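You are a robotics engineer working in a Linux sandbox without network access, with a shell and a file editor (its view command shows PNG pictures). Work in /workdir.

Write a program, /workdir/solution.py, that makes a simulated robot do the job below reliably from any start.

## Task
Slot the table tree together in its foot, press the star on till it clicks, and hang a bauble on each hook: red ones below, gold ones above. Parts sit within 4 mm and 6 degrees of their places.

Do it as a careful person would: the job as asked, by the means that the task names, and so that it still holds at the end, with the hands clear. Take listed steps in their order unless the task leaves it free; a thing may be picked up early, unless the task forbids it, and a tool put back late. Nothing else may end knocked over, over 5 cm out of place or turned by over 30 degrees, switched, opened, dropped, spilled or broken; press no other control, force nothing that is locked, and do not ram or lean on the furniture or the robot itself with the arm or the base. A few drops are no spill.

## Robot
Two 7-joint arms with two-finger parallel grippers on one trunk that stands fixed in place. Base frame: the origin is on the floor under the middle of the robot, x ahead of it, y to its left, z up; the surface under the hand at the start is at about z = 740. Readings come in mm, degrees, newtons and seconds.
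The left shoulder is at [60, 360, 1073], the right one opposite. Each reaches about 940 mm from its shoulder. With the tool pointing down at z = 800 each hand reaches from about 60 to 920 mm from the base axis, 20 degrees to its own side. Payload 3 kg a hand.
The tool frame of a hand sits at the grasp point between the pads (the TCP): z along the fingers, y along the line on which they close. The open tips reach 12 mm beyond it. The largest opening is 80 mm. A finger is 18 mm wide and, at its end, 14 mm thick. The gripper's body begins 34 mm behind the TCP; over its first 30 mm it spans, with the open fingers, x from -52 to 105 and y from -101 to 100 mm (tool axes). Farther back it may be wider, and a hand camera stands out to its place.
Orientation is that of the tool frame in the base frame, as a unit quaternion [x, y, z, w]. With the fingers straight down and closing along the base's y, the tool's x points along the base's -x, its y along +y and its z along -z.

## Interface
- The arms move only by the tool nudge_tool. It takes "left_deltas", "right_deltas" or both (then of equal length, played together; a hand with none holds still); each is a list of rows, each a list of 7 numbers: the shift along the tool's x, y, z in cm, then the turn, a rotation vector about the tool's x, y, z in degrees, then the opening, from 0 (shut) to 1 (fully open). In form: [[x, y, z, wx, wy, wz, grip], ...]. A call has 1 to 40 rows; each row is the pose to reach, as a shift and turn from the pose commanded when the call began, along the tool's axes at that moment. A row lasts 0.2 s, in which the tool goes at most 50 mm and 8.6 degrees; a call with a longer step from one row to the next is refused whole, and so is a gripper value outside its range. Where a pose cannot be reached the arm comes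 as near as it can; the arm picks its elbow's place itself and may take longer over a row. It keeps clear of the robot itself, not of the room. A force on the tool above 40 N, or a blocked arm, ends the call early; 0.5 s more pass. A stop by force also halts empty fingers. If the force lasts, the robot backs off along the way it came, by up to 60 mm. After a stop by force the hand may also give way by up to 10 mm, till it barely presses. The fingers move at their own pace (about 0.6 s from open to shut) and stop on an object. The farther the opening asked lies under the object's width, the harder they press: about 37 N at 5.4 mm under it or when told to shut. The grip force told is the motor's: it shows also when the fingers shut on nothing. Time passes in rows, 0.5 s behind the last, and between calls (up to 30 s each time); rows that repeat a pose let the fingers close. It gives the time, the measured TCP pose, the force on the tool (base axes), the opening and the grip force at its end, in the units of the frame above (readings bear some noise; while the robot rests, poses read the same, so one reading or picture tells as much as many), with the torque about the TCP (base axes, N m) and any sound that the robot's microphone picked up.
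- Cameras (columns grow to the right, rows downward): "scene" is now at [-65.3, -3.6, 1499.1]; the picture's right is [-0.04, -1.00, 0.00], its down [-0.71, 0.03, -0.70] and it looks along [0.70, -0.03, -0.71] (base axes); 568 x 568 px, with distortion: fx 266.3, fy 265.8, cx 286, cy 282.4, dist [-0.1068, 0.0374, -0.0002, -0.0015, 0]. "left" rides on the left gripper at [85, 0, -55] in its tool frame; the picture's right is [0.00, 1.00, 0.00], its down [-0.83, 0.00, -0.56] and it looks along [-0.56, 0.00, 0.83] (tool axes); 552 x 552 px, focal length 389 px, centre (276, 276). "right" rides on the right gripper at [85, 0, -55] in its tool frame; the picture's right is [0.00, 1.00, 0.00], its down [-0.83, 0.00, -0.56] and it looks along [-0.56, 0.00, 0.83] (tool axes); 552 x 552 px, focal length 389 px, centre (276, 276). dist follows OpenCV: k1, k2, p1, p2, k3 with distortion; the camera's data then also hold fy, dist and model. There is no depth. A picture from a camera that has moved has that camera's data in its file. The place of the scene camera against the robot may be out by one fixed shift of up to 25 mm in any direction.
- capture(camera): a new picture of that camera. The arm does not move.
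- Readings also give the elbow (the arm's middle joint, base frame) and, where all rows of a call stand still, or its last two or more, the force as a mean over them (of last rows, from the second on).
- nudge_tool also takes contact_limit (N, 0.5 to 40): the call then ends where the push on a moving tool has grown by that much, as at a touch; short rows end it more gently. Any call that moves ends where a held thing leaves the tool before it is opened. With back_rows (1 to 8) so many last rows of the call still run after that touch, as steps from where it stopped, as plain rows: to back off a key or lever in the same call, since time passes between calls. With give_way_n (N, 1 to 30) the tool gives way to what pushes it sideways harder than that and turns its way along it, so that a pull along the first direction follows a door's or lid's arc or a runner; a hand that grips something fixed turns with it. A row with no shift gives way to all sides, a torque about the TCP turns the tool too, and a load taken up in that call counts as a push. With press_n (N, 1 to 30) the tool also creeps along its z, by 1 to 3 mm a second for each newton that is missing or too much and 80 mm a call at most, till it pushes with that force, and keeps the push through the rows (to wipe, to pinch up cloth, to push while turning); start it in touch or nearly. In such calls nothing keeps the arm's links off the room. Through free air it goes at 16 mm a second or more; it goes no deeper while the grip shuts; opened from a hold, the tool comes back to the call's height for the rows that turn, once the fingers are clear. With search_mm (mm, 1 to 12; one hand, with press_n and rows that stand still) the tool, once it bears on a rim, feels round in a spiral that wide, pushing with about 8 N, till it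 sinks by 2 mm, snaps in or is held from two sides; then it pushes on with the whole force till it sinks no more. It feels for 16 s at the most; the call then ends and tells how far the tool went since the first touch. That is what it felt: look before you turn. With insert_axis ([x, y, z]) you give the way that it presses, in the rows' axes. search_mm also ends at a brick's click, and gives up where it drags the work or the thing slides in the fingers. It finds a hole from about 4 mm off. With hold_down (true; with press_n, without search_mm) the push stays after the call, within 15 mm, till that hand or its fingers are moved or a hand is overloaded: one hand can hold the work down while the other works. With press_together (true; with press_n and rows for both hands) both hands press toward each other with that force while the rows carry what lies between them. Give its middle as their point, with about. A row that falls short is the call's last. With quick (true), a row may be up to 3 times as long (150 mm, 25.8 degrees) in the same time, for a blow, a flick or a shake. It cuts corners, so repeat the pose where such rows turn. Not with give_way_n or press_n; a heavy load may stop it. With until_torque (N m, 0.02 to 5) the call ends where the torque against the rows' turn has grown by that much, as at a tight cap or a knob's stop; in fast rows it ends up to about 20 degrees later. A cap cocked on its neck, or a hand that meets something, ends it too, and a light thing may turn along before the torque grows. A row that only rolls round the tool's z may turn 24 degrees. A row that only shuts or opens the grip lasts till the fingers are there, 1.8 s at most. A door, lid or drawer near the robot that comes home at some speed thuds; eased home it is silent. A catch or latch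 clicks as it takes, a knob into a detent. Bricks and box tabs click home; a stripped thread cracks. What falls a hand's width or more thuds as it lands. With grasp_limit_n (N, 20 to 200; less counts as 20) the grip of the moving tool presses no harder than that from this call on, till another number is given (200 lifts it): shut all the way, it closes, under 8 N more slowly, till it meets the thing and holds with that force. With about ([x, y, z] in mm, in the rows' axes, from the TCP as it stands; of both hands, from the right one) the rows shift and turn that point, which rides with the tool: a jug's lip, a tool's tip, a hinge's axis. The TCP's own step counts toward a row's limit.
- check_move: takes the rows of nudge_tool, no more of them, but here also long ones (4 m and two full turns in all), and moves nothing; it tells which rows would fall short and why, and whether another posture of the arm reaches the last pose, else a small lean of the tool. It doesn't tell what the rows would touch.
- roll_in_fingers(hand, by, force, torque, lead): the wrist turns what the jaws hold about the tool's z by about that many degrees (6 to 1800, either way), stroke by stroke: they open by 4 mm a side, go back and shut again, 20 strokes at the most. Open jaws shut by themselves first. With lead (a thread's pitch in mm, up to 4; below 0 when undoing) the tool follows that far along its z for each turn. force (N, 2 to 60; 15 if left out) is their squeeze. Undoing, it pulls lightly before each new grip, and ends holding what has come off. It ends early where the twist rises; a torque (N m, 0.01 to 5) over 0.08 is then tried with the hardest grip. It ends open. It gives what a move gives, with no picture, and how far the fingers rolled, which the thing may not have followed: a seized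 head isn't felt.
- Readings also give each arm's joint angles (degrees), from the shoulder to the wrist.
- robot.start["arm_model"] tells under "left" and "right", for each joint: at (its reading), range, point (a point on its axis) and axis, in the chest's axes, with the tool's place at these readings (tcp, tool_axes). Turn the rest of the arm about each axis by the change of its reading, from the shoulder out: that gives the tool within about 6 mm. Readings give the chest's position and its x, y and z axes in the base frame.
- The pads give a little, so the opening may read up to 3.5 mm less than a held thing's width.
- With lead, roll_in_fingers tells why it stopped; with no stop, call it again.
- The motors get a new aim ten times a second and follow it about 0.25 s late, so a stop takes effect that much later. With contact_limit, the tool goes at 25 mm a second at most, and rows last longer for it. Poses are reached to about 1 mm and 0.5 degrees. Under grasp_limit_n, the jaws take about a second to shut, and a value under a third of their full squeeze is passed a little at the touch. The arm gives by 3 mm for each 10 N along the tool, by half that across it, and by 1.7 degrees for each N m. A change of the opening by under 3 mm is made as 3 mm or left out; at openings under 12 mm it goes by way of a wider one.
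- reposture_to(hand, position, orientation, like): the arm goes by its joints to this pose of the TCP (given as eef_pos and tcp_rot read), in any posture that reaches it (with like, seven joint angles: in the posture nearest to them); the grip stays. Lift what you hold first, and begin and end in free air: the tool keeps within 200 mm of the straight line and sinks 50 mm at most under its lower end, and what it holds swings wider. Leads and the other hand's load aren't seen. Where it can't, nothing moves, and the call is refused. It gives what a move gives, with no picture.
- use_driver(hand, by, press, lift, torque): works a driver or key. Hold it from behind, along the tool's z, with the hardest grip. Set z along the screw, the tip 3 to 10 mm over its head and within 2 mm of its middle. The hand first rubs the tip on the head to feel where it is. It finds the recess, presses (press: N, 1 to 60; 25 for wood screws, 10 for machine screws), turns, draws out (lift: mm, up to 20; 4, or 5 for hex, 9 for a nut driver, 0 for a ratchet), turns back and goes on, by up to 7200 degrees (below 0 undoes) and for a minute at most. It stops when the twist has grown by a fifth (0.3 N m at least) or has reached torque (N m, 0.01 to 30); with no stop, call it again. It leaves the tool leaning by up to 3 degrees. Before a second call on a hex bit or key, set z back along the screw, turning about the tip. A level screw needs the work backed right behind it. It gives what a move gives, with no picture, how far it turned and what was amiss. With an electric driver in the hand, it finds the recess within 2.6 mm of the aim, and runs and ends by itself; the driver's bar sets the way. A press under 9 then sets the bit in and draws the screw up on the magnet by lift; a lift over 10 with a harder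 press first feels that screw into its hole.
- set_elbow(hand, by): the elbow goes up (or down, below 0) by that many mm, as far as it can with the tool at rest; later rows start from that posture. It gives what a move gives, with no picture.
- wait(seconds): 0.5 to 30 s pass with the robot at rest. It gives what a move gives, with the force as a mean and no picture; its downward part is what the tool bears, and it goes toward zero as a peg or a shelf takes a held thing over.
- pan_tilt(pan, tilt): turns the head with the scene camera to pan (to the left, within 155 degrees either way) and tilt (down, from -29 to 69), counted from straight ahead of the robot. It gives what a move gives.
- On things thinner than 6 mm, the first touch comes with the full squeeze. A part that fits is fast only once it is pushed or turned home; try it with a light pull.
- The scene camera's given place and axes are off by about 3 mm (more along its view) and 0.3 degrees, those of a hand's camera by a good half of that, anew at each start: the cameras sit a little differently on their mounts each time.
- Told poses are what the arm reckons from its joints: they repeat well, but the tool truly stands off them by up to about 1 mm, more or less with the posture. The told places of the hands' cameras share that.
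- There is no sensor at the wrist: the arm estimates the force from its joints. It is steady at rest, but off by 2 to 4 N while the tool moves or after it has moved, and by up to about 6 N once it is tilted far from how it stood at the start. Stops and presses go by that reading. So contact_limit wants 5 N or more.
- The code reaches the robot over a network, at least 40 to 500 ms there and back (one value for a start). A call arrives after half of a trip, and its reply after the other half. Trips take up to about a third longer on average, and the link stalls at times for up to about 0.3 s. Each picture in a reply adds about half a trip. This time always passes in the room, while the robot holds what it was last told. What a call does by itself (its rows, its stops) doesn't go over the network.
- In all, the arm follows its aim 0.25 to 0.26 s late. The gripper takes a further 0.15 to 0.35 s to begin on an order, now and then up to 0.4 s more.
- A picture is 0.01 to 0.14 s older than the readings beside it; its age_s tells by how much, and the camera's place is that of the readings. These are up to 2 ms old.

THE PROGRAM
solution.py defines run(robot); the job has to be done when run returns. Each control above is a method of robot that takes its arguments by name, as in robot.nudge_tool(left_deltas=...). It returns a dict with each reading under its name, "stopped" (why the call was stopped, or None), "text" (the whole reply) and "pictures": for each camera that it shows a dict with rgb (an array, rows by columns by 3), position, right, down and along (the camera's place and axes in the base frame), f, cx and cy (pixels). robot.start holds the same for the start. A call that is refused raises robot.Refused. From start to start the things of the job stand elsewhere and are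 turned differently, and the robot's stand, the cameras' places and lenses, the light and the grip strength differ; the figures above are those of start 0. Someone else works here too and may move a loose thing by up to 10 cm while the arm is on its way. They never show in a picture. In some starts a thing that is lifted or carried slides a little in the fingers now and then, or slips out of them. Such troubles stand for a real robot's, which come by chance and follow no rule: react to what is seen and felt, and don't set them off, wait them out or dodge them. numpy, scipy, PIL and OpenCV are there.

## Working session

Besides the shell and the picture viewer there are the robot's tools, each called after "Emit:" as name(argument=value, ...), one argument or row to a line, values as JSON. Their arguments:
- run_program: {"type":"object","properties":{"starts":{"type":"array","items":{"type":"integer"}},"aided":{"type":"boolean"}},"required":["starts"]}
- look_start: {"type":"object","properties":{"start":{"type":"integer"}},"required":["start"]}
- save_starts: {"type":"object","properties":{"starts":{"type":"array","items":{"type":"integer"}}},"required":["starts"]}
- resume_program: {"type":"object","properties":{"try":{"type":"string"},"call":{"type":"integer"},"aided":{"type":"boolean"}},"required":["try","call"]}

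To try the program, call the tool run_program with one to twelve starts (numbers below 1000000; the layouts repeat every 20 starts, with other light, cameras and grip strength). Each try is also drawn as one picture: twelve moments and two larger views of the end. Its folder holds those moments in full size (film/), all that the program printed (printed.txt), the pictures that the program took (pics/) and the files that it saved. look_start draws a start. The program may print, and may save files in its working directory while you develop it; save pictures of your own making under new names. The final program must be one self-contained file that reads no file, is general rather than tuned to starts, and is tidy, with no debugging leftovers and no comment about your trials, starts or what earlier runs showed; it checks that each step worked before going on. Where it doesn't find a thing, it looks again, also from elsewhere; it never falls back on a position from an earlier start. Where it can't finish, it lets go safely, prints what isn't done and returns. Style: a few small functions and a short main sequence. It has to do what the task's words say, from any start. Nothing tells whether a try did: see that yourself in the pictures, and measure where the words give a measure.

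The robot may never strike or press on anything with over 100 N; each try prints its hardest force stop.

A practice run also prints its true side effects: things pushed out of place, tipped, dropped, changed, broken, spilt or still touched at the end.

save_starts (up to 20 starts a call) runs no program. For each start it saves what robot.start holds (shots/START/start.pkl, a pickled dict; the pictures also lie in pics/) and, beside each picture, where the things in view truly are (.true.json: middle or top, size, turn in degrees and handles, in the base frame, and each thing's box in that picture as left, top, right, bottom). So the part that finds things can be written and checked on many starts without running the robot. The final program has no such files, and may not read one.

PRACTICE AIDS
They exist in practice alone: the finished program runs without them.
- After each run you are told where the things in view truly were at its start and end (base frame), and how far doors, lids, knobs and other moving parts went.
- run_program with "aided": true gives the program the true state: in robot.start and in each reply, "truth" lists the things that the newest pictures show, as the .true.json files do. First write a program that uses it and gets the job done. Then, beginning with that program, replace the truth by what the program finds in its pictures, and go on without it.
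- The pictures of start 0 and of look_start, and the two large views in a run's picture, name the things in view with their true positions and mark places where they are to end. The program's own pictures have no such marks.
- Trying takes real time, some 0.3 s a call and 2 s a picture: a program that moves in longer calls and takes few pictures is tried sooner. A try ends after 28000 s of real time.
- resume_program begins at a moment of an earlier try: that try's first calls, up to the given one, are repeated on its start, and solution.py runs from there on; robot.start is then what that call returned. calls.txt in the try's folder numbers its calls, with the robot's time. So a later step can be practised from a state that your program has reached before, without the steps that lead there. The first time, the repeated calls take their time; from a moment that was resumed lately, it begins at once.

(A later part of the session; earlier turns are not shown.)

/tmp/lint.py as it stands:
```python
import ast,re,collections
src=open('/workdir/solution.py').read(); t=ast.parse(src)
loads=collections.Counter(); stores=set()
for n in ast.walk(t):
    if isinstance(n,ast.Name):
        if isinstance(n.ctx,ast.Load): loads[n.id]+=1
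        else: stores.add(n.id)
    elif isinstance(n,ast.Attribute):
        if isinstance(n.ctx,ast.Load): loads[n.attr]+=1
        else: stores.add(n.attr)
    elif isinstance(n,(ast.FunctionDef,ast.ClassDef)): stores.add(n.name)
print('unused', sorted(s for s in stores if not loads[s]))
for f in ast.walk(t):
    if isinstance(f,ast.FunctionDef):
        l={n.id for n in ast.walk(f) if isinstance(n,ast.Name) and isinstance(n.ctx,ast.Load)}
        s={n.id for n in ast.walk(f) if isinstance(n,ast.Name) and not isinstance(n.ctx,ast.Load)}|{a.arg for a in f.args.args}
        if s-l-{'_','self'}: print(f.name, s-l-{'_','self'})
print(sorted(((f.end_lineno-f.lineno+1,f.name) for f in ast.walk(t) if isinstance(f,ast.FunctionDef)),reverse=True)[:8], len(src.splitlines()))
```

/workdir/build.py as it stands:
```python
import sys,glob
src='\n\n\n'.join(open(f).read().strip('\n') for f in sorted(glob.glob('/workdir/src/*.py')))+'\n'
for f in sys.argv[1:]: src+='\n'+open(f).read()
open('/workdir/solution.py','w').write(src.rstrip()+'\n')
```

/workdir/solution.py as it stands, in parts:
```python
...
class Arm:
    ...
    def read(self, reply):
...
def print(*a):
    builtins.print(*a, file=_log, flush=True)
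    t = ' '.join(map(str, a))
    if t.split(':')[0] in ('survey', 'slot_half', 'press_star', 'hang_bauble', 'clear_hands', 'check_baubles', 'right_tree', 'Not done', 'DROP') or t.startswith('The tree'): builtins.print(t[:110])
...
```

Emit:
resume_program(
  try="125_start5004",
  call=107,
  aided=true,
)

```text
start 5004: the program ran to its end; ended at 243 s after 18 calls; force stops 0; side effects: none; picture: runs/128_start5004/film.png
truly, at the start (base frame, mm): tree foot middle [722.0, 8.0, 750.0], turned -146.0 degrees; four-hook tree half middle [858.0, 118.0, 844.0], turned -167.0 degrees; two-hook tree half middle [861.0, 201.0, 850.0], turned -167.0 degrees; hanging bauble middle [605.0, -95.0, 776.0], turned -154.0 degrees; hanging bauble middle [577.0, -175.0, 776.0], turned -154.0 degrees; hanging bauble middle [551.0, -121.0, 776.0], turned -154.0 degrees; hanging bauble middle [631.0, -149.0, 776.0], turned -154.0 degrees; hanging bauble middle [497.0, -147.0, 776.0], turned -154.0 degrees; hanging bauble middle [523.0, -201.0, 776.0], turned -154.0 degrees; tree star middle [604.0, -229.0, 785.0], turned 116.0 degrees; bauble board middle [577.0, -175.0, 751.0], turned -154.0 degrees; tree board middle [865.0, 161.0, 748.0], turned -167.0 degrees
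truly, at the end (base frame, mm): tree foot middle [722.0, 9.0, 750.0], turned -146.0 degrees; four-hook tree half middle [723.0, 9.0, 846.0], turned -146.0 degrees; two-hook tree half middle [861.0, 201.0, 850.0], turned -167.0 degrees; hanging bauble middle [605.0, -95.0, 776.0], turned -154.0 degrees; hanging bauble middle [577.0, -175.0, 776.0], turned -154.0 degrees; hanging bauble middle [551.0, -121.0, 776.0], turned -154.0 degrees; hanging bauble middle [631.0, -149.0, 776.0], turned -154.0 degrees; hanging bauble middle [497.0, -147.0, 776.0], turned -154.0 degrees; hanging bauble middle [523.0, -201.0, 776.0], turned -154.0 degrees; tree star middle [604.0, -229.0, 785.0], turned 116.0 degrees; bauble board middle [577.0, -175.0, 751.0], turned -154.0 degrees
```

```bash
cd /workdir && cp -r src src_bak17 && python build.py && awk 'length>120' solution.py; python /tmp/lint.py; cp solution.py final_candidate6.py
```

```text
unused ['_', '__init__', 'run']
[(33, 'trace'), (33, 'fit'), (29, 'guess_poses'), (27, 'press_star'), (27, 'move_tree'), (26, 'spot_sheets'), (25, 'hand_over'), (24, 'take_bauble')] 1927
```

Emit:
run_program(
  starts=[5010,5011,5012,5013,5014,5015,5016,5017,5018,5019],
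)

```text
start 5010: the program ran to its end; ended at 998 s after 536 calls; force stops 0; side effects: none; picture: runs/129_start5010/film.png
truly, at the start (base frame, mm): tree foot middle [728.0, -25.0, 750.0], turned -120.0 degrees; four-hook tree half middle [843.0, 180.0, 844.0], turned -138.0 degrees; two-hook tree half middle [806.0, 254.0, 850.0], turned -138.0 degrees; hanging bauble middle [451.0, -23.0, 776.0], turned -142.0 degrees; hanging bauble middle [440.0, -107.0, 776.0], turned -142.0 degrees; hanging bauble middle [403.0, -59.0, 776.0], turned -142.0 degrees; hanging bauble middle [488.0, -70.0, 776.0], turned -142.0 degrees; hanging bauble middle [356.0, -96.0, 776.0], turned -142.0 degrees; hanging bauble middle [392.0, -143.0, 776.0], turned -142.0 degrees; tree star middle [477.0, -154.0, 785.0], turned 128.0 degrees; bauble board middle [440.0, -107.0, 751.0], turned -142.0 degrees; tree board middle [829.0, 220.0, 748.0], turned -138.0 degrees
truly, at the end (base frame, mm): tree foot middle [726.0, -24.0, 750.0], turned -121.0 degrees; four-hook tree half middle [726.0, -24.0, 846.0], turned -122.0 degrees; two-hook tree half middle [716.0, -19.0, 852.0], turned 150.0 degrees; hanging bauble middle [686.0, -88.0, 795.0], turned -122.0 degrees; hanging bauble middle [659.0, 14.0, 795.0], turned 150.0 degrees; hanging bauble middle [672.0, 7.0, 855.0], turned 150.0 degrees; hanging bauble middle [694.0, -76.0, 855.0], turned -122.0 degrees; hanging bauble middle [765.0, 40.0, 795.0], turned 58.0 degrees; hanging bauble middle [758.0, 28.0, 855.0], turned 58.0 degrees; tree star middle [726.0, -24.0, 975.0], turned 77.0 degrees; bauble board middle [440.0, -107.0, 751.0], turned -142.0 degrees
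The tree is done.

start 5011: the program ran to its end; ended at 860 s after 551 calls; force stops 0; side effects: none; picture: runs/129_start5011/film.png
truly, at the start (base frame, mm): tree foot middle [728.0, -5.0, 750.0], turned -158.0 degrees; four-hook tree half middle [944.0, 93.0, 844.0], turned -105.0 degrees; two-hook tree half middle [872.0, 134.0, 850.0], turned -105.0 degrees; hanging bauble middle [528.0, -88.0, 776.0], turned -134.0 degrees; hanging bauble middle [530.0, -173.0, 776.0], turned -134.0 degrees; hanging bauble middle [487.0, -132.0, 776.0], turned -134.0 degrees; hanging bauble middle [572.0, -130.0, 776.0], turned -134.0 degrees; hanging bauble middle [445.0, -175.0, 776.0], turned -134.0 degrees; hanging bauble middle [489.0, -216.0, 776.0], turned -134.0 degrees; tree star middle [574.0, -214.0, 785.0], turned 136.0 degrees; bauble board middle [530.0, -173.0, 751.0], turned -134.0 degrees; tree board middle [909.0, 119.0, 748.0], turned -105.0 degrees
truly, at the end (base frame, mm): tree foot middle [725.0, -2.0, 750.0], turned -157.0 degrees; four-hook tree half middle [725.0, -2.0, 846.0], turned -157.0 degrees; two-hook tree half middle [721.0, 7.0, 852.0], turned 112.0 degrees; hanging bauble middle [655.0, -33.0, 795.0], turned -157.0 degrees; hanging bauble middle [696.0, 67.0, 795.0], turned 112.0 degrees; hanging bauble middle [701.0, 55.0, 855.0], turned 112.0 degrees; hanging bauble middle [666.0, -29.0, 855.0], turned -157.0 degrees; hanging bauble middle [796.0, 29.0, 795.0], turned 23.0 degrees; hanging bauble middle [783.0, 23.0, 855.0], turned 24.0 degrees; tree star middle [725.0, -3.0, 975.0], turned 79.0 degrees; bauble board middle [530.0, -173.0, 751.0], turned -134.0 degrees
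The tree is done.

start 5012: the program ran to its end; ended at 778 s after 537 calls; force stops 0; side effects: none; picture: runs/129_start5012/film.png
truly, at the start (base frame, mm): tree foot middle [701.0, -38.0, 750.0], turned -162.0 degrees; four-hook tree half middle [861.0, 140.0, 844.0], turned -111.0 degrees; two-hook tree half middle [794.0, 189.0, 850.0], turned -111.0 degrees; hanging bauble middle [474.0, 2.0, 776.0], turned -134.0 degrees; hanging bauble middle [475.0, -83.0, 776.0], turned -134.0 degrees; hanging bauble middle [432.0, -41.0, 776.0], turned -134.0 degrees; hanging bauble middle [517.0, -40.0, 776.0], turned -134.0 degrees; hanging bauble middle [390.0, -84.0, 776.0], turned -134.0 degrees; hanging bauble middle [433.0, -126.0, 776.0], turned -134.0 degrees; tree star middle [518.0, -125.0, 785.0], turned 136.0 degrees; bauble board middle [475.0, -83.0, 751.0], turned -134.0 degrees
truly, at the end (base frame, mm): tree foot middle [695.0, -38.0, 750.0], turned -163.0 degrees; four-hook tree half middle [695.0, -39.0, 846.0], turned -163.0 degrees; two-hook tree half middle [692.0, -29.0, 852.0], turned 107.0 degrees; hanging bauble middle [624.0, -61.0, 795.0], turned -162.0 degrees; hanging bauble middle [673.0, 33.0, 795.0], turned 100.0 degrees; hanging bauble middle [677.0, 19.0, 855.0], turned 107.0 degrees; hanging bauble middle [637.0, -57.0, 855.0], turned -162.0 degrees; hanging bauble middle [768.0, -16.0, 795.0], turned 17.0 degrees; hanging bauble middle [754.0, -20.0, 855.0], turned 18.0 degrees; tree star middle [695.0, -39.0, 975.0], turned 75.0 degrees; bauble board middle [476.0, -84.0, 751.0], turned -134.0 degrees
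The tree is done.

start 5013: the program ran to its end; ended at 769 s after 528 calls; force stops 0; side effects: none; picture: runs/129_start5013/film.png
truly, at the start (base frame, mm): tree foot middle [679.0, -4.0, 750.0], turned -113.0 degrees; four-hook tree half middle [840.0, 127.0, 844.0], turned -161.0 degrees; two-hook tree half middle [834.0, 210.0, 850.0], turned -161.0 degrees; hanging bauble middle [484.0, -48.0, 776.0], turned -115.0 degrees; hanging bauble middle [512.0, -127.0, 776.0], turned -115.0 degrees; hanging bauble middle [458.0, -102.0, 776.0], turned -115.0 degrees; hanging bauble middle [538.0, -73.0, 776.0], turned -115.0 degrees; hanging bauble middle [432.0, -156.0, 776.0], turned -115.0 degrees; hanging bauble middle [487.0, -182.0, 776.0], turned -115.0 degrees; tree star middle [567.0, -153.0, 785.0], turned 155.0 degrees; bauble board middle [512.0, -127.0, 751.0], turned -115.0 degrees; tree board middle [842.0, 170.0, 748.0], turned -161.0 degrees
truly, at the end (base frame, mm): tree foot middle [679.0, -3.0, 750.0], turned -115.0 degrees; four-hook tree half middle [680.0, -3.0, 846.0], turned -115.0 degrees; two-hook tree half middle [670.0, 1.0, 852.0], turned 155.0 degrees; hanging bauble middle [648.0, -71.0, 795.0], turned -115.0 degrees; hanging bauble middle [611.0, 28.0, 795.0], turned 156.0 degrees; hanging bauble middle [624.0, 22.0, 855.0], turned 156.0 degrees; hanging bauble middle [652.0, -60.0, 855.0], turned -115.0 degrees; hanging bauble middle [712.0, 66.0, 795.0], turned 65.0 degrees; hanging bauble middle [706.0, 53.0, 855.0], turned 65.0 degrees; tree star middle [680.0, -3.0, 975.0], turned 78.0 degrees; bauble board middle [513.0, -128.0, 751.0], turned -115.0 degrees
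The tree is done.

start 5014: the program ran to its end; ended at 825 s after 532 calls; force stops 0; side effects: none; picture: runs/129_start5014/film.png
truly, at the start (base frame, mm): tree foot middle [723.0, -13.0, 750.0], turned -137.0 degrees; four-hook tree half middle [851.0, 168.0, 844.0], turned -100.0 degrees; two-hook tree half middle [776.0, 202.0, 850.0], turned -100.0 degrees; hanging bauble middle [553.0, -22.0, 776.0], turned -145.0 degrees; hanging bauble middle [538.0, -106.0, 776.0], turned -145.0 degrees; hanging bauble middle [504.0, -57.0, 776.0], turned -145.0 degrees; hanging bauble middle [587.0, -71.0, 776.0], turned -145.0 degrees; hanging bauble middle [455.0, -92.0, 776.0], turned -145.0 degrees; hanging bauble middle [489.0, -141.0, 776.0], turned -145.0 degrees; tree star middle [573.0, -155.0, 785.0], turned 125.0 degrees; bauble board middle [538.0, -106.0, 751.0], turned -145.0 degrees
truly, at the end (base frame, mm): tree foot middle [724.0, -14.0, 750.0], turned -143.0 degrees; four-hook tree half middle [724.0, -14.0, 846.0], turned -142.0 degrees; two-hook tree half middle [717.0, -6.0, 852.0], turned 126.0 degrees; hanging bauble middle [664.0, -60.0, 795.0], turned -143.0 degrees; hanging bauble middle [679.0, 47.0, 795.0], turned 126.0 degrees; hanging bauble middle [688.0, 35.0, 855.0], turned 126.0 degrees; hanging bauble middle [674.0, -53.0, 855.0], turned -144.0 degrees; hanging bauble middle [784.0, 33.0, 795.0], turned 38.0 degrees; hanging bauble middle [773.0, 24.0, 855.0], turned 38.0 degrees; tree star middle [724.0, -14.0, 975.0], turned 70.0 degrees; bauble board middle [538.0, -106.0, 751.0], turned -145.0 degrees
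The tree is done.

start 5015: the program ran to its end; ended at 823 s after 535 calls; force stops 0; side effects: none; picture: runs/129_start5015/film.png
truly, at the start (base frame, mm): tree foot middle [741.0, 5.0, 750.0], turned -133.0 degrees; four-hook tree half middle [865.0, 196.0, 844.0], turned -105.0 degrees; two-hook tree half middle [793.0, 238.0, 850.0], turned -105.0 degrees; hanging bauble middle [565.0, -89.0, 776.0], turned -172.0 degrees; hanging bauble middle [514.0, -157.0, 776.0], turned -172.0 degrees; hanging bauble middle [506.0, -98.0, 776.0], turned -172.0 degrees; hanging bauble middle [574.0, -148.0, 776.0], turned -172.0 degrees; hanging bauble middle [446.0, -107.0, 776.0], turned -172.0 degrees; hanging bauble middle [455.0, -166.0, 776.0], turned -172.0 degrees; tree star middle [523.0, -217.0, 785.0], turned 98.0 degrees; bauble board middle [514.0, -157.0, 751.0], turned -172.0 degrees
truly, at the end (base frame, mm): tree foot middle [743.0, 9.0, 750.0], turned -134.0 degrees; four-hook tree half middle [743.0, 9.0, 846.0], turned -134.0 degrees; two-hook tree half middle [736.0, 16.0, 852.0], turned 136.0 degrees; hanging bauble middle [690.0, -47.0, 795.0], turned -134.0 degrees; hanging bauble middle [688.0, 62.0, 795.0], turned 137.0 degrees; hanging bauble middle [699.0, 51.0, 855.0], turned 136.0 degrees; hanging bauble middle [699.0, -37.0, 855.0], turned -134.0 degrees; hanging bauble middle [798.0, 66.0, 795.0], turned 46.0 degrees; hanging bauble middle [786.0, 53.0, 855.0], turned 47.0 degrees; tree star middle [744.0, 9.0, 975.0], turned 77.0 degrees; bauble board middle [514.0, -157.0, 751.0], turned -172.0 degrees
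The tree is done.

start 5016: the program ran to its end; ended at 800 s after 561 calls; force stops 0; side effects: none; picture: runs/129_start5016/film.png
truly, at the start (base frame, mm): tree foot middle [673.0, 7.0, 750.0], turned -137.0 degrees; four-hook tree half middle [903.0, 86.0, 844.0], turned -115.0 degrees; two-hook tree half middle [840.0, 140.0, 850.0], turned -115.0 degrees; hanging bauble middle [584.0, -61.0, 776.0], turned -149.0 degrees; hanging bauble middle [563.0, -143.0, 776.0], turned -149.0 degrees; hanging bauble middle [532.0, -92.0, 776.0], turned -149.0 degrees; hanging bauble middle [615.0, -113.0, 776.0], turned -149.0 degrees; hanging bauble middle [481.0, -123.0, 776.0], turned -149.0 degrees; hanging bauble middle [512.0, -174.0, 776.0], turned -149.0 degrees; tree star middle [594.0, -195.0, 785.0], turned 121.0 degrees; bauble board middle [563.0, -143.0, 751.0], turned -149.0 degrees
truly, at the end (base frame, mm): tree foot middle [675.0, 4.0, 750.0], turned -139.0 degrees; four-hook tree half middle [675.0, 4.0, 846.0], turned -139.0 degrees; two-hook tree half middle [668.0, 13.0, 852.0], turned 130.0 degrees; hanging bauble middle [616.0, -47.0, 796.0], turned -139.0 degrees; hanging bauble middle [626.0, 63.0, 795.0], turned 130.0 degrees; hanging bauble middle [634.0, 53.0, 855.0], turned 130.0 degrees; hanging bauble middle [628.0, -36.0, 855.0], turned -139.0 degrees; hanging bauble middle [734.0, 55.0, 795.0], turned 41.0 degrees; hanging bauble middle [722.0, 44.0, 855.0], turned 41.0 degrees; tree star middle [674.0, 4.0, 975.0], turned 78.0 degrees; bauble board middle [564.0, -144.0, 751.0], turned -149.0 degrees
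press_star: the part has slipped from the right hand
The tree is done.

start 5017: the program ran to its end; ended at 943 s after 541 calls; force stops 0; side effects: none; picture: runs/129_start5017/film.png
truly, at the start (base frame, mm): tree foot middle [719.0, -28.0, 750.0], turned -116.0 degrees; four-hook tree half middle [836.0, 115.0, 844.0], turned -135.0 degrees; two-hook tree half middle [794.0, 187.0, 850.0], turned -135.0 degrees; hanging bauble middle [564.0, -138.0, 776.0], turned -149.0 degrees; hanging bauble middle [544.0, -220.0, 776.0], turned -149.0 degrees; hanging bauble middle [513.0, -169.0, 776.0], turned -149.0 degrees; hanging bauble middle [595.0, -189.0, 776.0], turned -149.0 degrees; hanging bauble middle [461.0, -200.0, 776.0], turned -149.0 degrees; hanging bauble middle [493.0, -251.0, 776.0], turned -149.0 degrees; tree star middle [575.0, -272.0, 785.0], turned 121.0 degrees; bauble board middle [544.0, -220.0, 751.0], turned -149.0 degrees; tree board middle [819.0, 155.0, 748.0], turned -135.0 degrees
truly, at the end (base frame, mm): tree foot middle [716.0, -26.0, 750.0], turned -117.0 degrees; four-hook tree half middle [716.0, -26.0, 846.0], turned -118.0 degrees; two-hook tree half middle [707.0, -21.0, 852.0], turned 154.0 degrees; hanging bauble middle [682.0, -92.0, 795.0], turned -118.0 degrees; hanging bauble middle [650.0, 6.0, 795.0], turned 153.0 degrees; hanging bauble middle [660.0, 2.0, 855.0], turned 153.0 degrees; hanging bauble middle [688.0, -81.0, 855.0], turned -118.0 degrees; hanging bauble middle [751.0, 41.0, 795.0], turned 62.0 degrees; hanging bauble middle [745.0, 30.0, 855.0], turned 62.0 degrees; tree star middle [716.0, -26.0, 975.0], turned 75.0 degrees; bauble board middle [544.0, -220.0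, 751.0], turned -149.0 degrees
The tree is done.

start 5018: the program ran to its end; ended at 821 s after 556 calls; force stops 0; side effects: none; picture: runs/129_start5018/film.png
truly, at the start (base frame, mm): tree foot middle [677.0, 27.0, 750.0], turned -146.0 degrees; four-hook tree half middle [910.0, 83.0, 844.0], turned -115.0 degrees; two-hook tree half middle [846.0, 136.0, 850.0], turned -115.0 degrees; hanging bauble middle [516.0, -99.0, 776.0], turned -145.0 degrees; hanging bauble middle [502.0, -182.0, 776.0], turned -145.0 degrees; hanging bauble middle [467.0, -133.0, 776.0], turned -145.0 degrees; hanging bauble middle [551.0, -147.0, 776.0], turned -145.0 degrees; hanging bauble middle [418.0, -168.0, 776.0], turned -145.0 degrees; hanging bauble middle [453.0, -217.0, 776.0], turned -145.0 degrees; tree star middle [537.0, -231.0, 785.0], turned 125.0 degrees; bauble board middle [502.0, -182.0, 751.0], turned -145.0 degrees; tree board middle [880.0, 115.0, 748.0], turned -115.0 degrees
truly, at the end (base frame, mm): tree foot middle [678.0, 28.0, 750.0], turned -143.0 degrees; four-hook tree half middle [678.0, 28.0, 846.0], turned -143.0 degrees; two-hook tree half middle [672.0, 37.0, 852.0], turned 126.0 degrees; hanging bauble middle [618.0, -17.0, 795.0], turned -143.0 degrees; hanging bauble middle [634.0, 88.0, 795.0], turned 126.0 degrees; hanging bauble middle [643.0, 76.0, 855.0], turned 127.0 degrees; hanging bauble middle [630.0, -9.0, 855.0], turned -143.0 degrees; hanging bauble middle [739.0, 75.0, 795.0], turned 37.0 degrees; hanging bauble middle [727.0, 66.0, 855.0], turned 37.0 degrees; tree star middle [678.0, 28.0, 975.0], turned 84.0 degrees; bauble board middle [502.0, -182.0, 751.0], turned -145.0 degrees
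The tree is done.

start 5019: the program ran to its end; ended at 799 s after 494 calls; force stops 0; side effects: none; picture: runs/129_start5019/film.png
truly, at the start (base frame, mm): tree foot middle [731.0, 2.0, 750.0], turned -169.0 degrees; four-hook tree half middle [848.0, 162.0, 844.0], turned -125.0 degrees; two-hook tree half middle [794.0, 225.0, 850.0], turned -125.0 degrees; hanging bauble middle [545.0, -33.0, 776.0], turned -133.0 degrees; hanging bauble middle [548.0, -118.0, 776.0], turned -133.0 degrees; hanging bauble middle [504.0, -77.0, 776.0], turned -133.0 degrees; hanging bauble middle [589.0, -74.0, 776.0], turned -133.0 degrees; hanging bauble middle [463.0, -120.0, 776.0], turned -133.0 degrees; hanging bauble middle [507.0, -161.0, 776.0], turned -133.0 degrees; tree star middle [592.0, -159.0, 785.0], turned 137.0 degrees; bauble board middle [548.0, -118.0, 751.0], turned -133.0 degrees; tree board middle [824.0, 198.0, 748.0], turned -125.0 degrees
truly, at the end (base frame, mm): tree foot middle [734.0, 1.0, 750.0], turned -174.0 degrees; four-hook tree half middle [734.0, 1.0, 846.0], turned -174.0 degrees; two-hook tree half middle [733.0, 12.0, 852.0], turned 97.0 degrees; hanging bauble middle [658.0, -7.0, 795.0], turned -174.0 degrees; hanging bauble middle [725.0, 76.0, 795.0], turned 97.0 degrees; hanging bauble middle [726.0, 63.0, 855.0], turned 97.0 degrees; hanging bauble middle [672.0, -5.0, 855.0], turned -174.0 degrees; hanging bauble middle [809.0, 9.0, 795.0], turned 9.0 degrees; hanging bauble middle [796.0, 7.0, 855.0], turned 7.0 degrees; tree star middle [734.0, 1.0, 975.0], turned 76.0 degrees; bauble board middle [547.0, -117.0, 751.0], turned -133.0 degrees
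The tree is done.
```

```bash
cd /workdir && cmp solution.py final_candidate6.py && echo same && wc -l solution.py && python -c "import ast;ast.parse(open('solution.py').read());print('ok')" && grep -nE "open\(|truth|pickle|imwrite|\.save\(" solution.py | head; tail -60 solution.py
```

```text
same
1927 solution.py
ok
def draw_back(job):
    """Takes both hands out of the work after a step has gone wrong. A held star or bauble goes back to its place."""
    reply = job.robot.wait(seconds=1)
    busy = [arm for arm in (job.left, job.right) if not arm.parked()]
    for arm in sorted(busy, key=lambda arm: arm.held is not None):
        arm.read(reply)
        if arm.held is None:
            arm.jaws(max(arm.opening, 34))
            if arm.push(arm.pose @ pose(-30 * Z), step=15):
                arm.push(shifted(arm.pose, -30 * WALL), step=15)
        elif TWO in job.tree:
            arm.put_back()
        arm.park()
    for arm in busy:
        arm.untwist()
        arm.park()


def succeeds(job, step, *details):
    """Carries out a step, afresh each time that it goes wrong. Tells whether it worked."""
    for _ in range(TRIES):
        try:
            if job.upset:
                draw_back(job)
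            step(job, *details)
            job.upset = False
            return True
        except (Trouble, job.robot.Refused) as trouble:
            job.upset = True
            print(f'{step.__name__}: {trouble}')
    return False


def decorate(job):
    """Hangs a bauble on each hook and looks the tree over, in further rounds while any hook is still bare."""
    for _ in range(3):
        if job.bare():
            for hook in job.bare():
                succeeds(job, hang_bauble, *hook)
            succeeds(job, right_tree)
            succeeds(job, check_baubles)


def clear_hands(job):
    for arm in (job.left, job.right):
        arm.put_back()
        arm.park()


def run(robot):
    job = Job(robot)
    steps = [('find the parts', survey), ('stand the four-hook half in the foot', slot_half, FOUR),
             ('slot the two-hook half in', slot_half, TWO), ('press the star on', press_star)]
    while steps and succeeds(job, *steps[0][1:]):
        steps.pop(0)
    if not steps:
        decorate(job)
    succeeds(job, clear_hands)
    left = [step[0] for step in steps] + [f'hang a {colour} bauble on the {side} side' for side, colour in job.bare()]
    print(f'Not done: {", ".join(left)}.' if left else 'The tree is done.')
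```

Emit:
run_program(
  starts=[6000,6001,6002,6003,6004,6005,6006,6007,6008,6009],
)

```text
start 6000: the program ran to its end; ended at 731 s after 523 calls; force stops 0; side effects: none; picture: runs/130_start6000/film.png
truly, at the start (base frame, mm): tree foot middle [730.0, -47.0, 750.0], turned -164.0 degrees; four-hook tree half middle [837.0, 201.0, 844.0], turned -131.0 degrees; two-hook tree half middle [791.0, 270.0, 850.0], turned -131.0 degrees; hanging bauble middle [489.0, -111.0, 776.0], turned -122.0 degrees; hanging bauble middle [508.0, -194.0, 776.0], turned -122.0 degrees; hanging bauble middle [457.0, -162.0, 776.0], turned -122.0 degrees; hanging bauble middle [540.0, -143.0, 776.0], turned -122.0 degrees; hanging bauble middle [426.0, -213.0, 776.0], turned -122.0 degrees; hanging bauble middle [477.0, -245.0, 776.0], turned -122.0 degrees; tree star middle [559.0, -226.0, 785.0], turned 148.0 degrees; bauble board middle [508.0, -194.0, 751.0], turned -122.0 degrees; tree board middle [818.0, 240.0, 748.0], turned -131.0 degrees
truly, at the end (base frame, mm): tree foot middle [719.0, -37.0, 750.0], turned -163.0 degrees; four-hook tree half middle [718.0, -37.0, 846.0], turned -163.0 degrees; two-hook tree half middle [715.0, -26.0, 852.0], turned 106.0 degrees; hanging bauble middle [647.0, -58.0, 795.0], turned -163.0 degrees; hanging bauble middle [697.0, 36.0, 795.0], turned 106.0 degrees; hanging bauble middle [701.0, 22.0, 855.0], turned 106.0 degrees; hanging bauble middle [660.0, -55.0, 855.0], turned -162.0 degrees; hanging bauble middle [792.0, -14.0, 795.0], turned 17.0 degrees; hanging bauble middle [780.0, -18.0, 855.0], turned 17.0 degrees; tree star middle [718.0, -36.0, 975.0], turned 75.0 degrees; bauble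 board middle [509.0, -194.0, 751.0], turned -122.0 degrees
The tree is done.

start 6001: the program ran to its end; ended at 786 s after 536 calls; force stops 0; side effects: none; picture: runs/130_start6001/film.png
truly, at the start (base frame, mm): tree foot middle [702.0, 13.0, 750.0], turned -148.0 degrees; four-hook tree half middle [923.0, 104.0, 844.0], turned -153.0 degrees; two-hook tree half middle [905.0, 185.0, 850.0], turned -153.0 degrees; hanging bauble middle [460.0, -58.0, 776.0], turned -99.0 degrees; hanging bauble middle [510.0, -126.0, 776.0], turned -99.0 degrees; hanging bauble middle [451.0, -117.0, 776.0], turned -99.0 degrees; hanging bauble middle [520.0, -67.0, 776.0], turned -99.0 degrees; hanging bauble middle [442.0, -176.0, 776.0], turned -99.0 degrees; hanging bauble middle [501.0, -185.0, 776.0], turned -99.0 degrees; tree star middle [570.0, -135.0, 785.0], turned 171.0 degrees; bauble board middle [510.0, -126.0, 751.0], turned -99.0 degrees
truly, at the end (base frame, mm): tree foot middle [700.0, 8.0, 750.0], turned -146.0 degrees; four-hook tree half middle [700.0, 8.0, 846.0], turned -146.0 degrees; two-hook tree half middle [694.0, 17.0, 852.0], turned 123.0 degrees; hanging bauble middle [657.0, 72.0, 796.0], turned 122.0 degrees; hanging bauble middle [637.0, -34.0, 795.0], turned -144.0 degrees; hanging bauble middle [752.0, 43.0, 855.0], turned 34.0 degrees; hanging bauble middle [649.0, -26.0, 855.0], turned -145.0 degrees; hanging bauble middle [763.0, 51.0, 795.0], turned 34.0 degrees; hanging bauble middle [666.0, 59.0, 855.0], turned 123.0 degrees; tree star middle [700.0, 8.0, 975.0], turned 82.0 degrees; bauble board middle [510.0, -126.0, 751.0], turned -99.0 degrees
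The tree is done.

start 6002: the program ran to its end; ended at 909 s after 573 calls; force stops 0; side effects: none; picture: runs/130_start6002/film.png
truly, at the start (base frame, mm): tree foot middle [706.0, 0.0, 750.0], turned -141.0 degrees; four-hook tree half middle [789.0, 175.0, 844.0], turned -149.0 degrees; two-hook tree half middle [766.0, 255.0, 850.0], turned -149.0 degrees; hanging bauble middle [485.0, -49.0, 776.0], turned -129.0 degrees; hanging bauble middle [493.0, -134.0, 776.0], turned -129.0 degrees; hanging bauble middle [447.0, -96.0, 776.0], turned -129.0 degrees; hanging bauble middle [531.0, -87.0, 776.0], turned -129.0 degrees; hanging bauble middle [408.0, -142.0, 776.0], turned -129.0 degrees; hanging bauble middle [455.0, -180.0, 776.0], turned -129.0 degrees; tree star middle [539.0, -172.0, 785.0], turned 141.0 degrees; bauble board middle [493.0, -134.0, 751.0], turned -129.0 degrees; tree board middle [782.0, 218.0, 748.0], turned -149.0 degrees
truly, at the end (base frame, mm): tree foot middle [706.0, -2.0, 750.0], turned -140.0 degrees; four-hook tree half middle [706.0, -2.0, 846.0], turned -140.0 degrees; two-hook tree half middle [699.0, 6.0, 852.0], turned 130.0 degrees; hanging bauble middle [647.0, -51.0, 795.0], turned -140.0 degrees; hanging bauble middle [656.0, 58.0, 795.0], turned 130.0 degrees; hanging bauble middle [666.0, 45.0, 855.0], turned 129.0 degrees; hanging bauble middle [658.0, -42.0, 855.0], turned -141.0 degrees; hanging bauble middle [764.0, 46.0, 795.0], turned 40.0 degrees; hanging bauble middle [753.0, 38.0, 855.0], turned 39.0 degrees; tree star middle [706.0, -2.0, 975.0], turned 79.0 degrees; bauble board middle [494.0, -135.0, 751.0], turned -129.0 degrees
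The tree is done.

start 6003: the program ran to its end; ended at 754 s after 518 calls; force stops 0; side effects: none; picture: runs/130_start6003/film.png
truly, at the start (base frame, mm): tree foot middle [754.0, 6.0, 750.0], turned -130.0 degrees; four-hook tree half middle [846.0, 214.0, 844.0], turned -116.0 degrees; two-hook tree half middle [784.0, 268.0, 850.0], turned -116.0 degrees; hanging bauble middle [422.0, -43.0, 776.0], turned -119.0 degrees; hanging bauble middle [445.0, -125.0, 776.0], turned -119.0 degrees; hanging bauble middle [393.0, -95.0, 776.0], turned -119.0 degrees; hanging bauble middle [474.0, -73.0, 776.0], turned -119.0 degrees; hanging bauble middle [363.0, -148.0, 776.0], turned -119.0 degrees; hanging bauble middle [415.0, -177.0, 776.0], turned -119.0 degrees; tree star middle [497.0, -155.0, 785.0], turned 151.0 degrees; bauble board middle [445.0, -125.0, 751.0], turned -119.0 degrees; tree board middle [818.0, 246.0, 748.0], turned -116.0 degrees
truly, at the end (base frame, mm): tree foot middle [745.0, 2.0, 750.0], turned -148.0 degrees; four-hook tree half middle [746.0, 2.0, 846.0], turned -147.0 degrees; two-hook tree half middle [740.0, 11.0, 852.0], turned 122.0 degrees; hanging bauble middle [682.0, -39.0, 795.0], turned -147.0 degrees; hanging bauble middle [704.0, 68.0, 795.0], turned 122.0 degrees; hanging bauble middle [712.0, 54.0, 855.0], turned 122.0 degrees; hanging bauble middle [692.0, -32.0, 855.0], turned -148.0 degrees; hanging bauble middle [809.0, 42.0, 795.0], turned 33.0 degrees; hanging bauble middle [798.0, 35.0, 855.0], turned 33.0 degrees; tree star middle [746.0, 1.0, 975.0], turned 59.0 degrees; bauble board middle [445.0, -125.0, 751.0], turned -119.0 degrees
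The tree is done.

start 6004: the program ran to its end; ended at 740 s after 494 calls; force stops 0; side effects: none; picture: runs/130_start6004/film.png
truly, at the start (base frame, mm): tree foot middle [722.0, 8.0, 750.0], turned -146.0 degrees; four-hook tree half middle [858.0, 118.0, 844.0], turned -167.0 degrees; two-hook tree half middle [861.0, 201.0, 850.0], turned -167.0 degrees; hanging bauble middle [605.0, -95.0, 776.0], turned -154.0 degrees; hanging bauble middle [577.0, -175.0, 776.0], turned -154.0 degrees; hanging bauble middle [551.0, -121.0, 776.0], turned -154.0 degrees; hanging bauble middle [631.0, -149.0, 776.0], turned -154.0 degrees; hanging bauble middle [497.0, -147.0, 776.0], turned -154.0 degrees; hanging bauble middle [523.0, -201.0, 776.0], turned -154.0 degrees; tree star middle [604.0, -229.0, 785.0], turned 116.0 degrees; bauble board middle [577.0, -175.0, 751.0], turned -154.0 degrees; tree board middle [865.0, 161.0, 748.0], turned -167.0 degrees
truly, at the end (base frame, mm): tree foot middle [720.0, 7.0, 750.0], turned -144.0 degrees; four-hook tree half middle [720.0, 7.0, 846.0], turned -144.0 degrees; two-hook tree half middle [714.0, 16.0, 852.0], turned 126.0 degrees; hanging bauble middle [659.0, -38.0, 795.0], turned -143.0 degrees; hanging bauble middle [674.0, 69.0, 796.0], turned 126.0 degrees; hanging bauble middle [683.0, 56.0, 856.0], turned 126.0 degrees; hanging bauble middle [669.0, -31.0, 855.0], turned -145.0 degrees; hanging bauble middle [782.0, 53.0, 795.0], turned 37.0 degrees; hanging bauble middle [771.0, 45.0, 855.0], turned 36.0 degrees; tree star middle [720.0, 7.0, 975.0], turned 81.0 degrees; bauble board middle [577.0, -175.0, 751.0], turned -154.0 degrees
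The tree is done.

start 6005: the program ran to its end; ended at 890 s after 554 calls; force stops 0; side effects: none; picture: runs/130_start6005/film.png
truly, at the start (base frame, mm): tree foot middle [700.0, 18.0, 750.0], turned -148.0 degrees; four-hook tree half middle [871.0, 138.0, 844.0], turned -164.0 degrees; two-hook tree half middle [869.0, 220.0, 850.0], turned -164.0 degrees; hanging bauble middle [501.0, -26.0, 776.0], turned -150.0 degrees; hanging bauble middle [479.0, -108.0, 776.0], turned -150.0 degrees; hanging bauble middle [449.0, -56.0, 776.0], turned -150.0 degrees; hanging bauble middle [531.0, -79.0, 776.0], turned -150.0 degrees; hanging bauble middle [397.0, -86.0, 776.0], turned -150.0 degrees; hanging bauble middle [426.0, -138.0, 776.0], turned -150.0 degrees; tree star middle [508.0, -160.0, 785.0], turned 120.0 degrees; bauble board middle [479.0, -108.0, 751.0], turned -150.0 degrees
truly, at the end (base frame, mm): tree foot middle [697.0, 15.0, 750.0], turned -139.0 degrees; four-hook tree half middle [697.0, 15.0, 846.0], turned -139.0 degrees; two-hook tree half middle [690.0, 23.0, 852.0], turned 130.0 degrees; hanging bauble middle [639.0, -36.0, 795.0], turned -139.0 degrees; hanging bauble middle [648.0, 72.0, 795.0], turned 130.0 degrees; hanging bauble middle [657.0, 62.0, 855.0], turned 130.0 degrees; hanging bauble middle [650.0, -27.0, 855.0], turned -136.0 degrees; hanging bauble middle [754.0, 65.0, 795.0], turned 41.0 degrees; hanging bauble middle [743.0, 55.0, 855.0], turned 41.0 degrees; tree star middle [697.0, 15.0, 975.0], turned 89.0 degrees; bauble board middle [479.0, -109.0, 751.0], turned -151.0 degrees
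The tree is done.

start 6006: the program ran to its end; ended at 689 s after 504 calls; force stops 0; side effects: none; picture: runs/130_start6006/film.png
truly, at the start (base frame, mm): tree foot middle [709.0, -24.0, 750.0], turned -155.0 degrees; four-hook tree half middle [836.0, 122.0, 844.0], turned -165.0 degrees; two-hook tree half middle [835.0, 205.0, 850.0], turned -165.0 degrees; hanging bauble middle [515.0, -55.0, 776.0], turned -120.0 degrees; hanging bauble middle [538.0, -136.0, 776.0], turned -120.0 degrees; hanging bauble middle [486.0, -107.0, 776.0], turned -120.0 degrees; hanging bauble middle [567.0, -84.0, 776.0], turned -120.0 degrees; hanging bauble middle [456.0, -159.0, 776.0], turned -120.0 degrees; hanging bauble middle [508.0, -189.0, 776.0], turned -120.0 degrees; tree star middle [590.0, -166.0, 785.0], turned 150.0 degrees; bauble board middle [538.0, -136.0, 751.0], turned -120.0 degrees; tree board middle [840.0, 165.0, 748.0], turned -165.0 degrees
truly, at the end (base frame, mm): tree foot middle [710.0, -28.0, 750.0], turned -148.0 degrees; four-hook tree half middle [710.0, -28.0, 846.0], turned -148.0 degrees; two-hook tree half middle [704.0, -18.0, 852.0], turned 122.0 degrees; hanging bauble middle [647.0, -68.0, 795.0], turned -148.0 degrees; hanging bauble middle [671.0, 36.0, 795.0], turned 122.0 degrees; hanging bauble middle [678.0, 24.0, 855.0], turned 121.0 degrees; hanging bauble middle [659.0, -61.0, 855.0], turned -147.0 degrees; hanging bauble middle [774.0, 13.0, 795.0], turned 32.0 degrees; hanging bauble middle [762.0, 5.0, 855.0], turned 32.0 degrees; tree star middle [710.0, -28.0, 975.0], turned 84.0 degrees; bauble board middle [538.0, -136.0, 751.0], turned -120.0 degrees
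The tree is done.

start 6007: the program ran to its end; ended at 807 s after 543 calls; force stops 0; side effects: none; picture: runs/130_start6007/film.png
truly, at the start (base frame, mm): tree foot middle [677.0, 4.0, 750.0], turned -114.0 degrees; four-hook tree half middle [930.0, 73.0, 844.0], turned -146.0 degrees; two-hook tree half middle [904.0, 152.0, 850.0], turned -146.0 degrees; hanging bauble middle [525.0, -77.0, 776.0], turned -118.0 degrees; hanging bauble middle [549.0, -158.0, 776.0], turned -118.0 degrees; hanging bauble middle [496.0, -130.0, 776.0], turned -118.0 degrees; hanging bauble middle [577.0, -105.0, 776.0], turned -118.0 degrees; hanging bauble middle [468.0, -182.0, 776.0], turned -118.0 degrees; hanging bauble middle [521.0, -211.0, 776.0], turned -118.0 degrees; tree star middle [602.0, -187.0, 785.0], turned 152.0 degrees; bauble board middle [549.0, -158.0, 751.0], turned -118.0 degrees
truly, at the end (base frame, mm): tree foot middle [676.0, 6.0, 750.0], turned -117.0 degrees; four-hook tree half middle [676.0, 5.0, 846.0], turned -117.0 degrees; two-hook tree half middle [666.0, 10.0, 852.0], turned 154.0 degrees; hanging bauble middle [642.0, -61.0, 795.0], turned -117.0 degrees; hanging bauble middle [608.0, 38.0, 795.0], turned 154.0 degrees; hanging bauble middle [620.0, 32.0, 855.0], turned 154.0 degrees; hanging bauble middle [648.0, -49.0, 855.0], turned -116.0 degrees; hanging bauble middle [710.0, 73.0, 795.0], turned 63.0 degrees; hanging bauble middle [704.0, 61.0, 855.0], turned 63.0 degrees; tree star middle [676.0, 5.0, 975.0], turned 78.0 degrees; bauble board middle [550.0, -158.0, 751.0], turned -118.0 degrees
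The tree is done.

start 6008: the program ran to its end; ended at 861 s after 520 calls; force stops 0; side effects: none; picture: runs/130_start6008/film.png
truly, at the start (base frame, mm): tree foot middle [713.0, -29.0, 750.0], turned -129.0 degrees; four-hook tree half middle [886.0, 94.0, 844.0], turned -146.0 degrees; two-hook tree half middle [859.0, 172.0, 850.0], turned -146.0 degrees; hanging bauble middle [422.0, -13.0, 776.0], turned -133.0 degrees; hanging bauble middle [426.0, -98.0, 776.0], turned -133.0 degrees; hanging bauble middle [382.0, -57.0, 776.0], turned -133.0 degrees; hanging bauble middle [466.0, -54.0, 776.0], turned -133.0 degrees; hanging bauble middle [341.0, -101.0, 776.0], turned -133.0 degrees; hanging bauble middle [385.0, -142.0, 776.0], turned -133.0 degrees; tree star middle [470.0, -138.0, 785.0], turned 137.0 degrees; bauble board middle [426.0, -98.0, 751.0], turned -133.0 degrees
truly, at the end (base frame, mm): tree foot middle [712.0, -24.0, 750.0], turned -143.0 degrees; four-hook tree half middle [711.0, -24.0, 846.0], turned -142.0 degrees; two-hook tree half middle [705.0, -16.0, 852.0], turned 127.0 degrees; hanging bauble middle [653.0, -70.0, 795.0], turned -142.0 degrees; hanging bauble middle [666.0, 36.0, 795.0], turned 127.0 degrees; hanging bauble middle [675.0, 25.0, 855.0], turned 126.0 degrees; hanging bauble middle [663.0, -61.0, 855.0], turned -142.0 degrees; hanging bauble middle [771.0, 22.0, 795.0], turned 38.0 degrees; hanging bauble middle [760.0, 13.0, 855.0], turned 38.0 degrees; tree star middle [712.0, -24.0, 975.0], turned 63.0 degrees; bauble board middle [426.0, -98.0, 751.0], turned -133.0 degrees
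The tree is done.

start 6009: the program ran to its end; ended at 458 s after 357 calls; force stops 0; side effects: tree upper on the floor; picture: runs/130_start6009/film.png
truly, at the start (base frame, mm): tree foot middle [733.0, 24.0, 750.0], turned -152.0 degrees; four-hook tree half middle [926.0, 101.0, 844.0], turned -127.0 degrees; two-hook tree half middle [875.0, 167.0, 850.0], turned -127.0 degrees; hanging bauble middle [506.0, -48.0, 776.0], turned -141.0 degrees; hanging bauble middle [497.0, -133.0, 776.0], turned -141.0 degrees; hanging bauble middle [459.0, -86.0, 776.0], turned -141.0 degrees; hanging bauble middle [544.0, -95.0, 776.0], turned -141.0 degrees; hanging bauble middle [412.0, -123.0, 776.0], turned -141.0 degrees; hanging bauble middle [450.0, -170.0, 776.0], turned -141.0 degrees; tree star middle [534.0, -179.0, 785.0], turned 129.0 degrees; bauble board middle [497.0, -133.0, 751.0], turned -141.0 degrees
truly, at the end (base frame, mm): tree foot middle [733.0, 24.0, 750.0], turned -152.0 degrees; four-hook tree half middle [733.0, 25.0, 846.0], turned -151.0 degrees; two-hook tree half middle [-102.0, 917.0, 62.0], turned -46.0 degrees; hanging bauble middle [506.0, -48.0, 776.0], turned -141.0 degrees; hanging bauble middle [497.0, -133.0, 776.0], turned -141.0 degrees; hanging bauble middle [459.0, -86.0, 776.0], turned -141.0 degrees; hanging bauble middle [544.0, -95.0, 776.0], turned -141.0 degrees; hanging bauble middle [412.0, -123.0, 776.0], turned -141.0 degrees; hanging bauble middle [450.0, -170.0, 776.0], turned -141.0 degrees; tree star middle [534.0, -179.0, 785.0], turned 129.0 degrees; bauble board middle [497.0, -133.0, 751.0], turned -141.0 degrees
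slot_half: the part has slipped from the left hand
slot_half: the tree half is nowhere to be seen
slot_half: the tree half is nowhere to be seen
slot_half: the tree half is nowhere to be seen
slot_half: the tree half is nowhere to be seen
slot_half: the tree half is nowhere to be seen
slot_half: the tree half is nowhere to be seen
slot_half: the tree half is nowhere to be seen
Not done: slot the two-hook half in, press the star on, hang a red bauble on the far side, hang a gold bauble on the far side, hang a red bauble on the left side, hang a gold bauble on the left side, hang a red bauble on the near side, hang a gold bauble on the near side.
```

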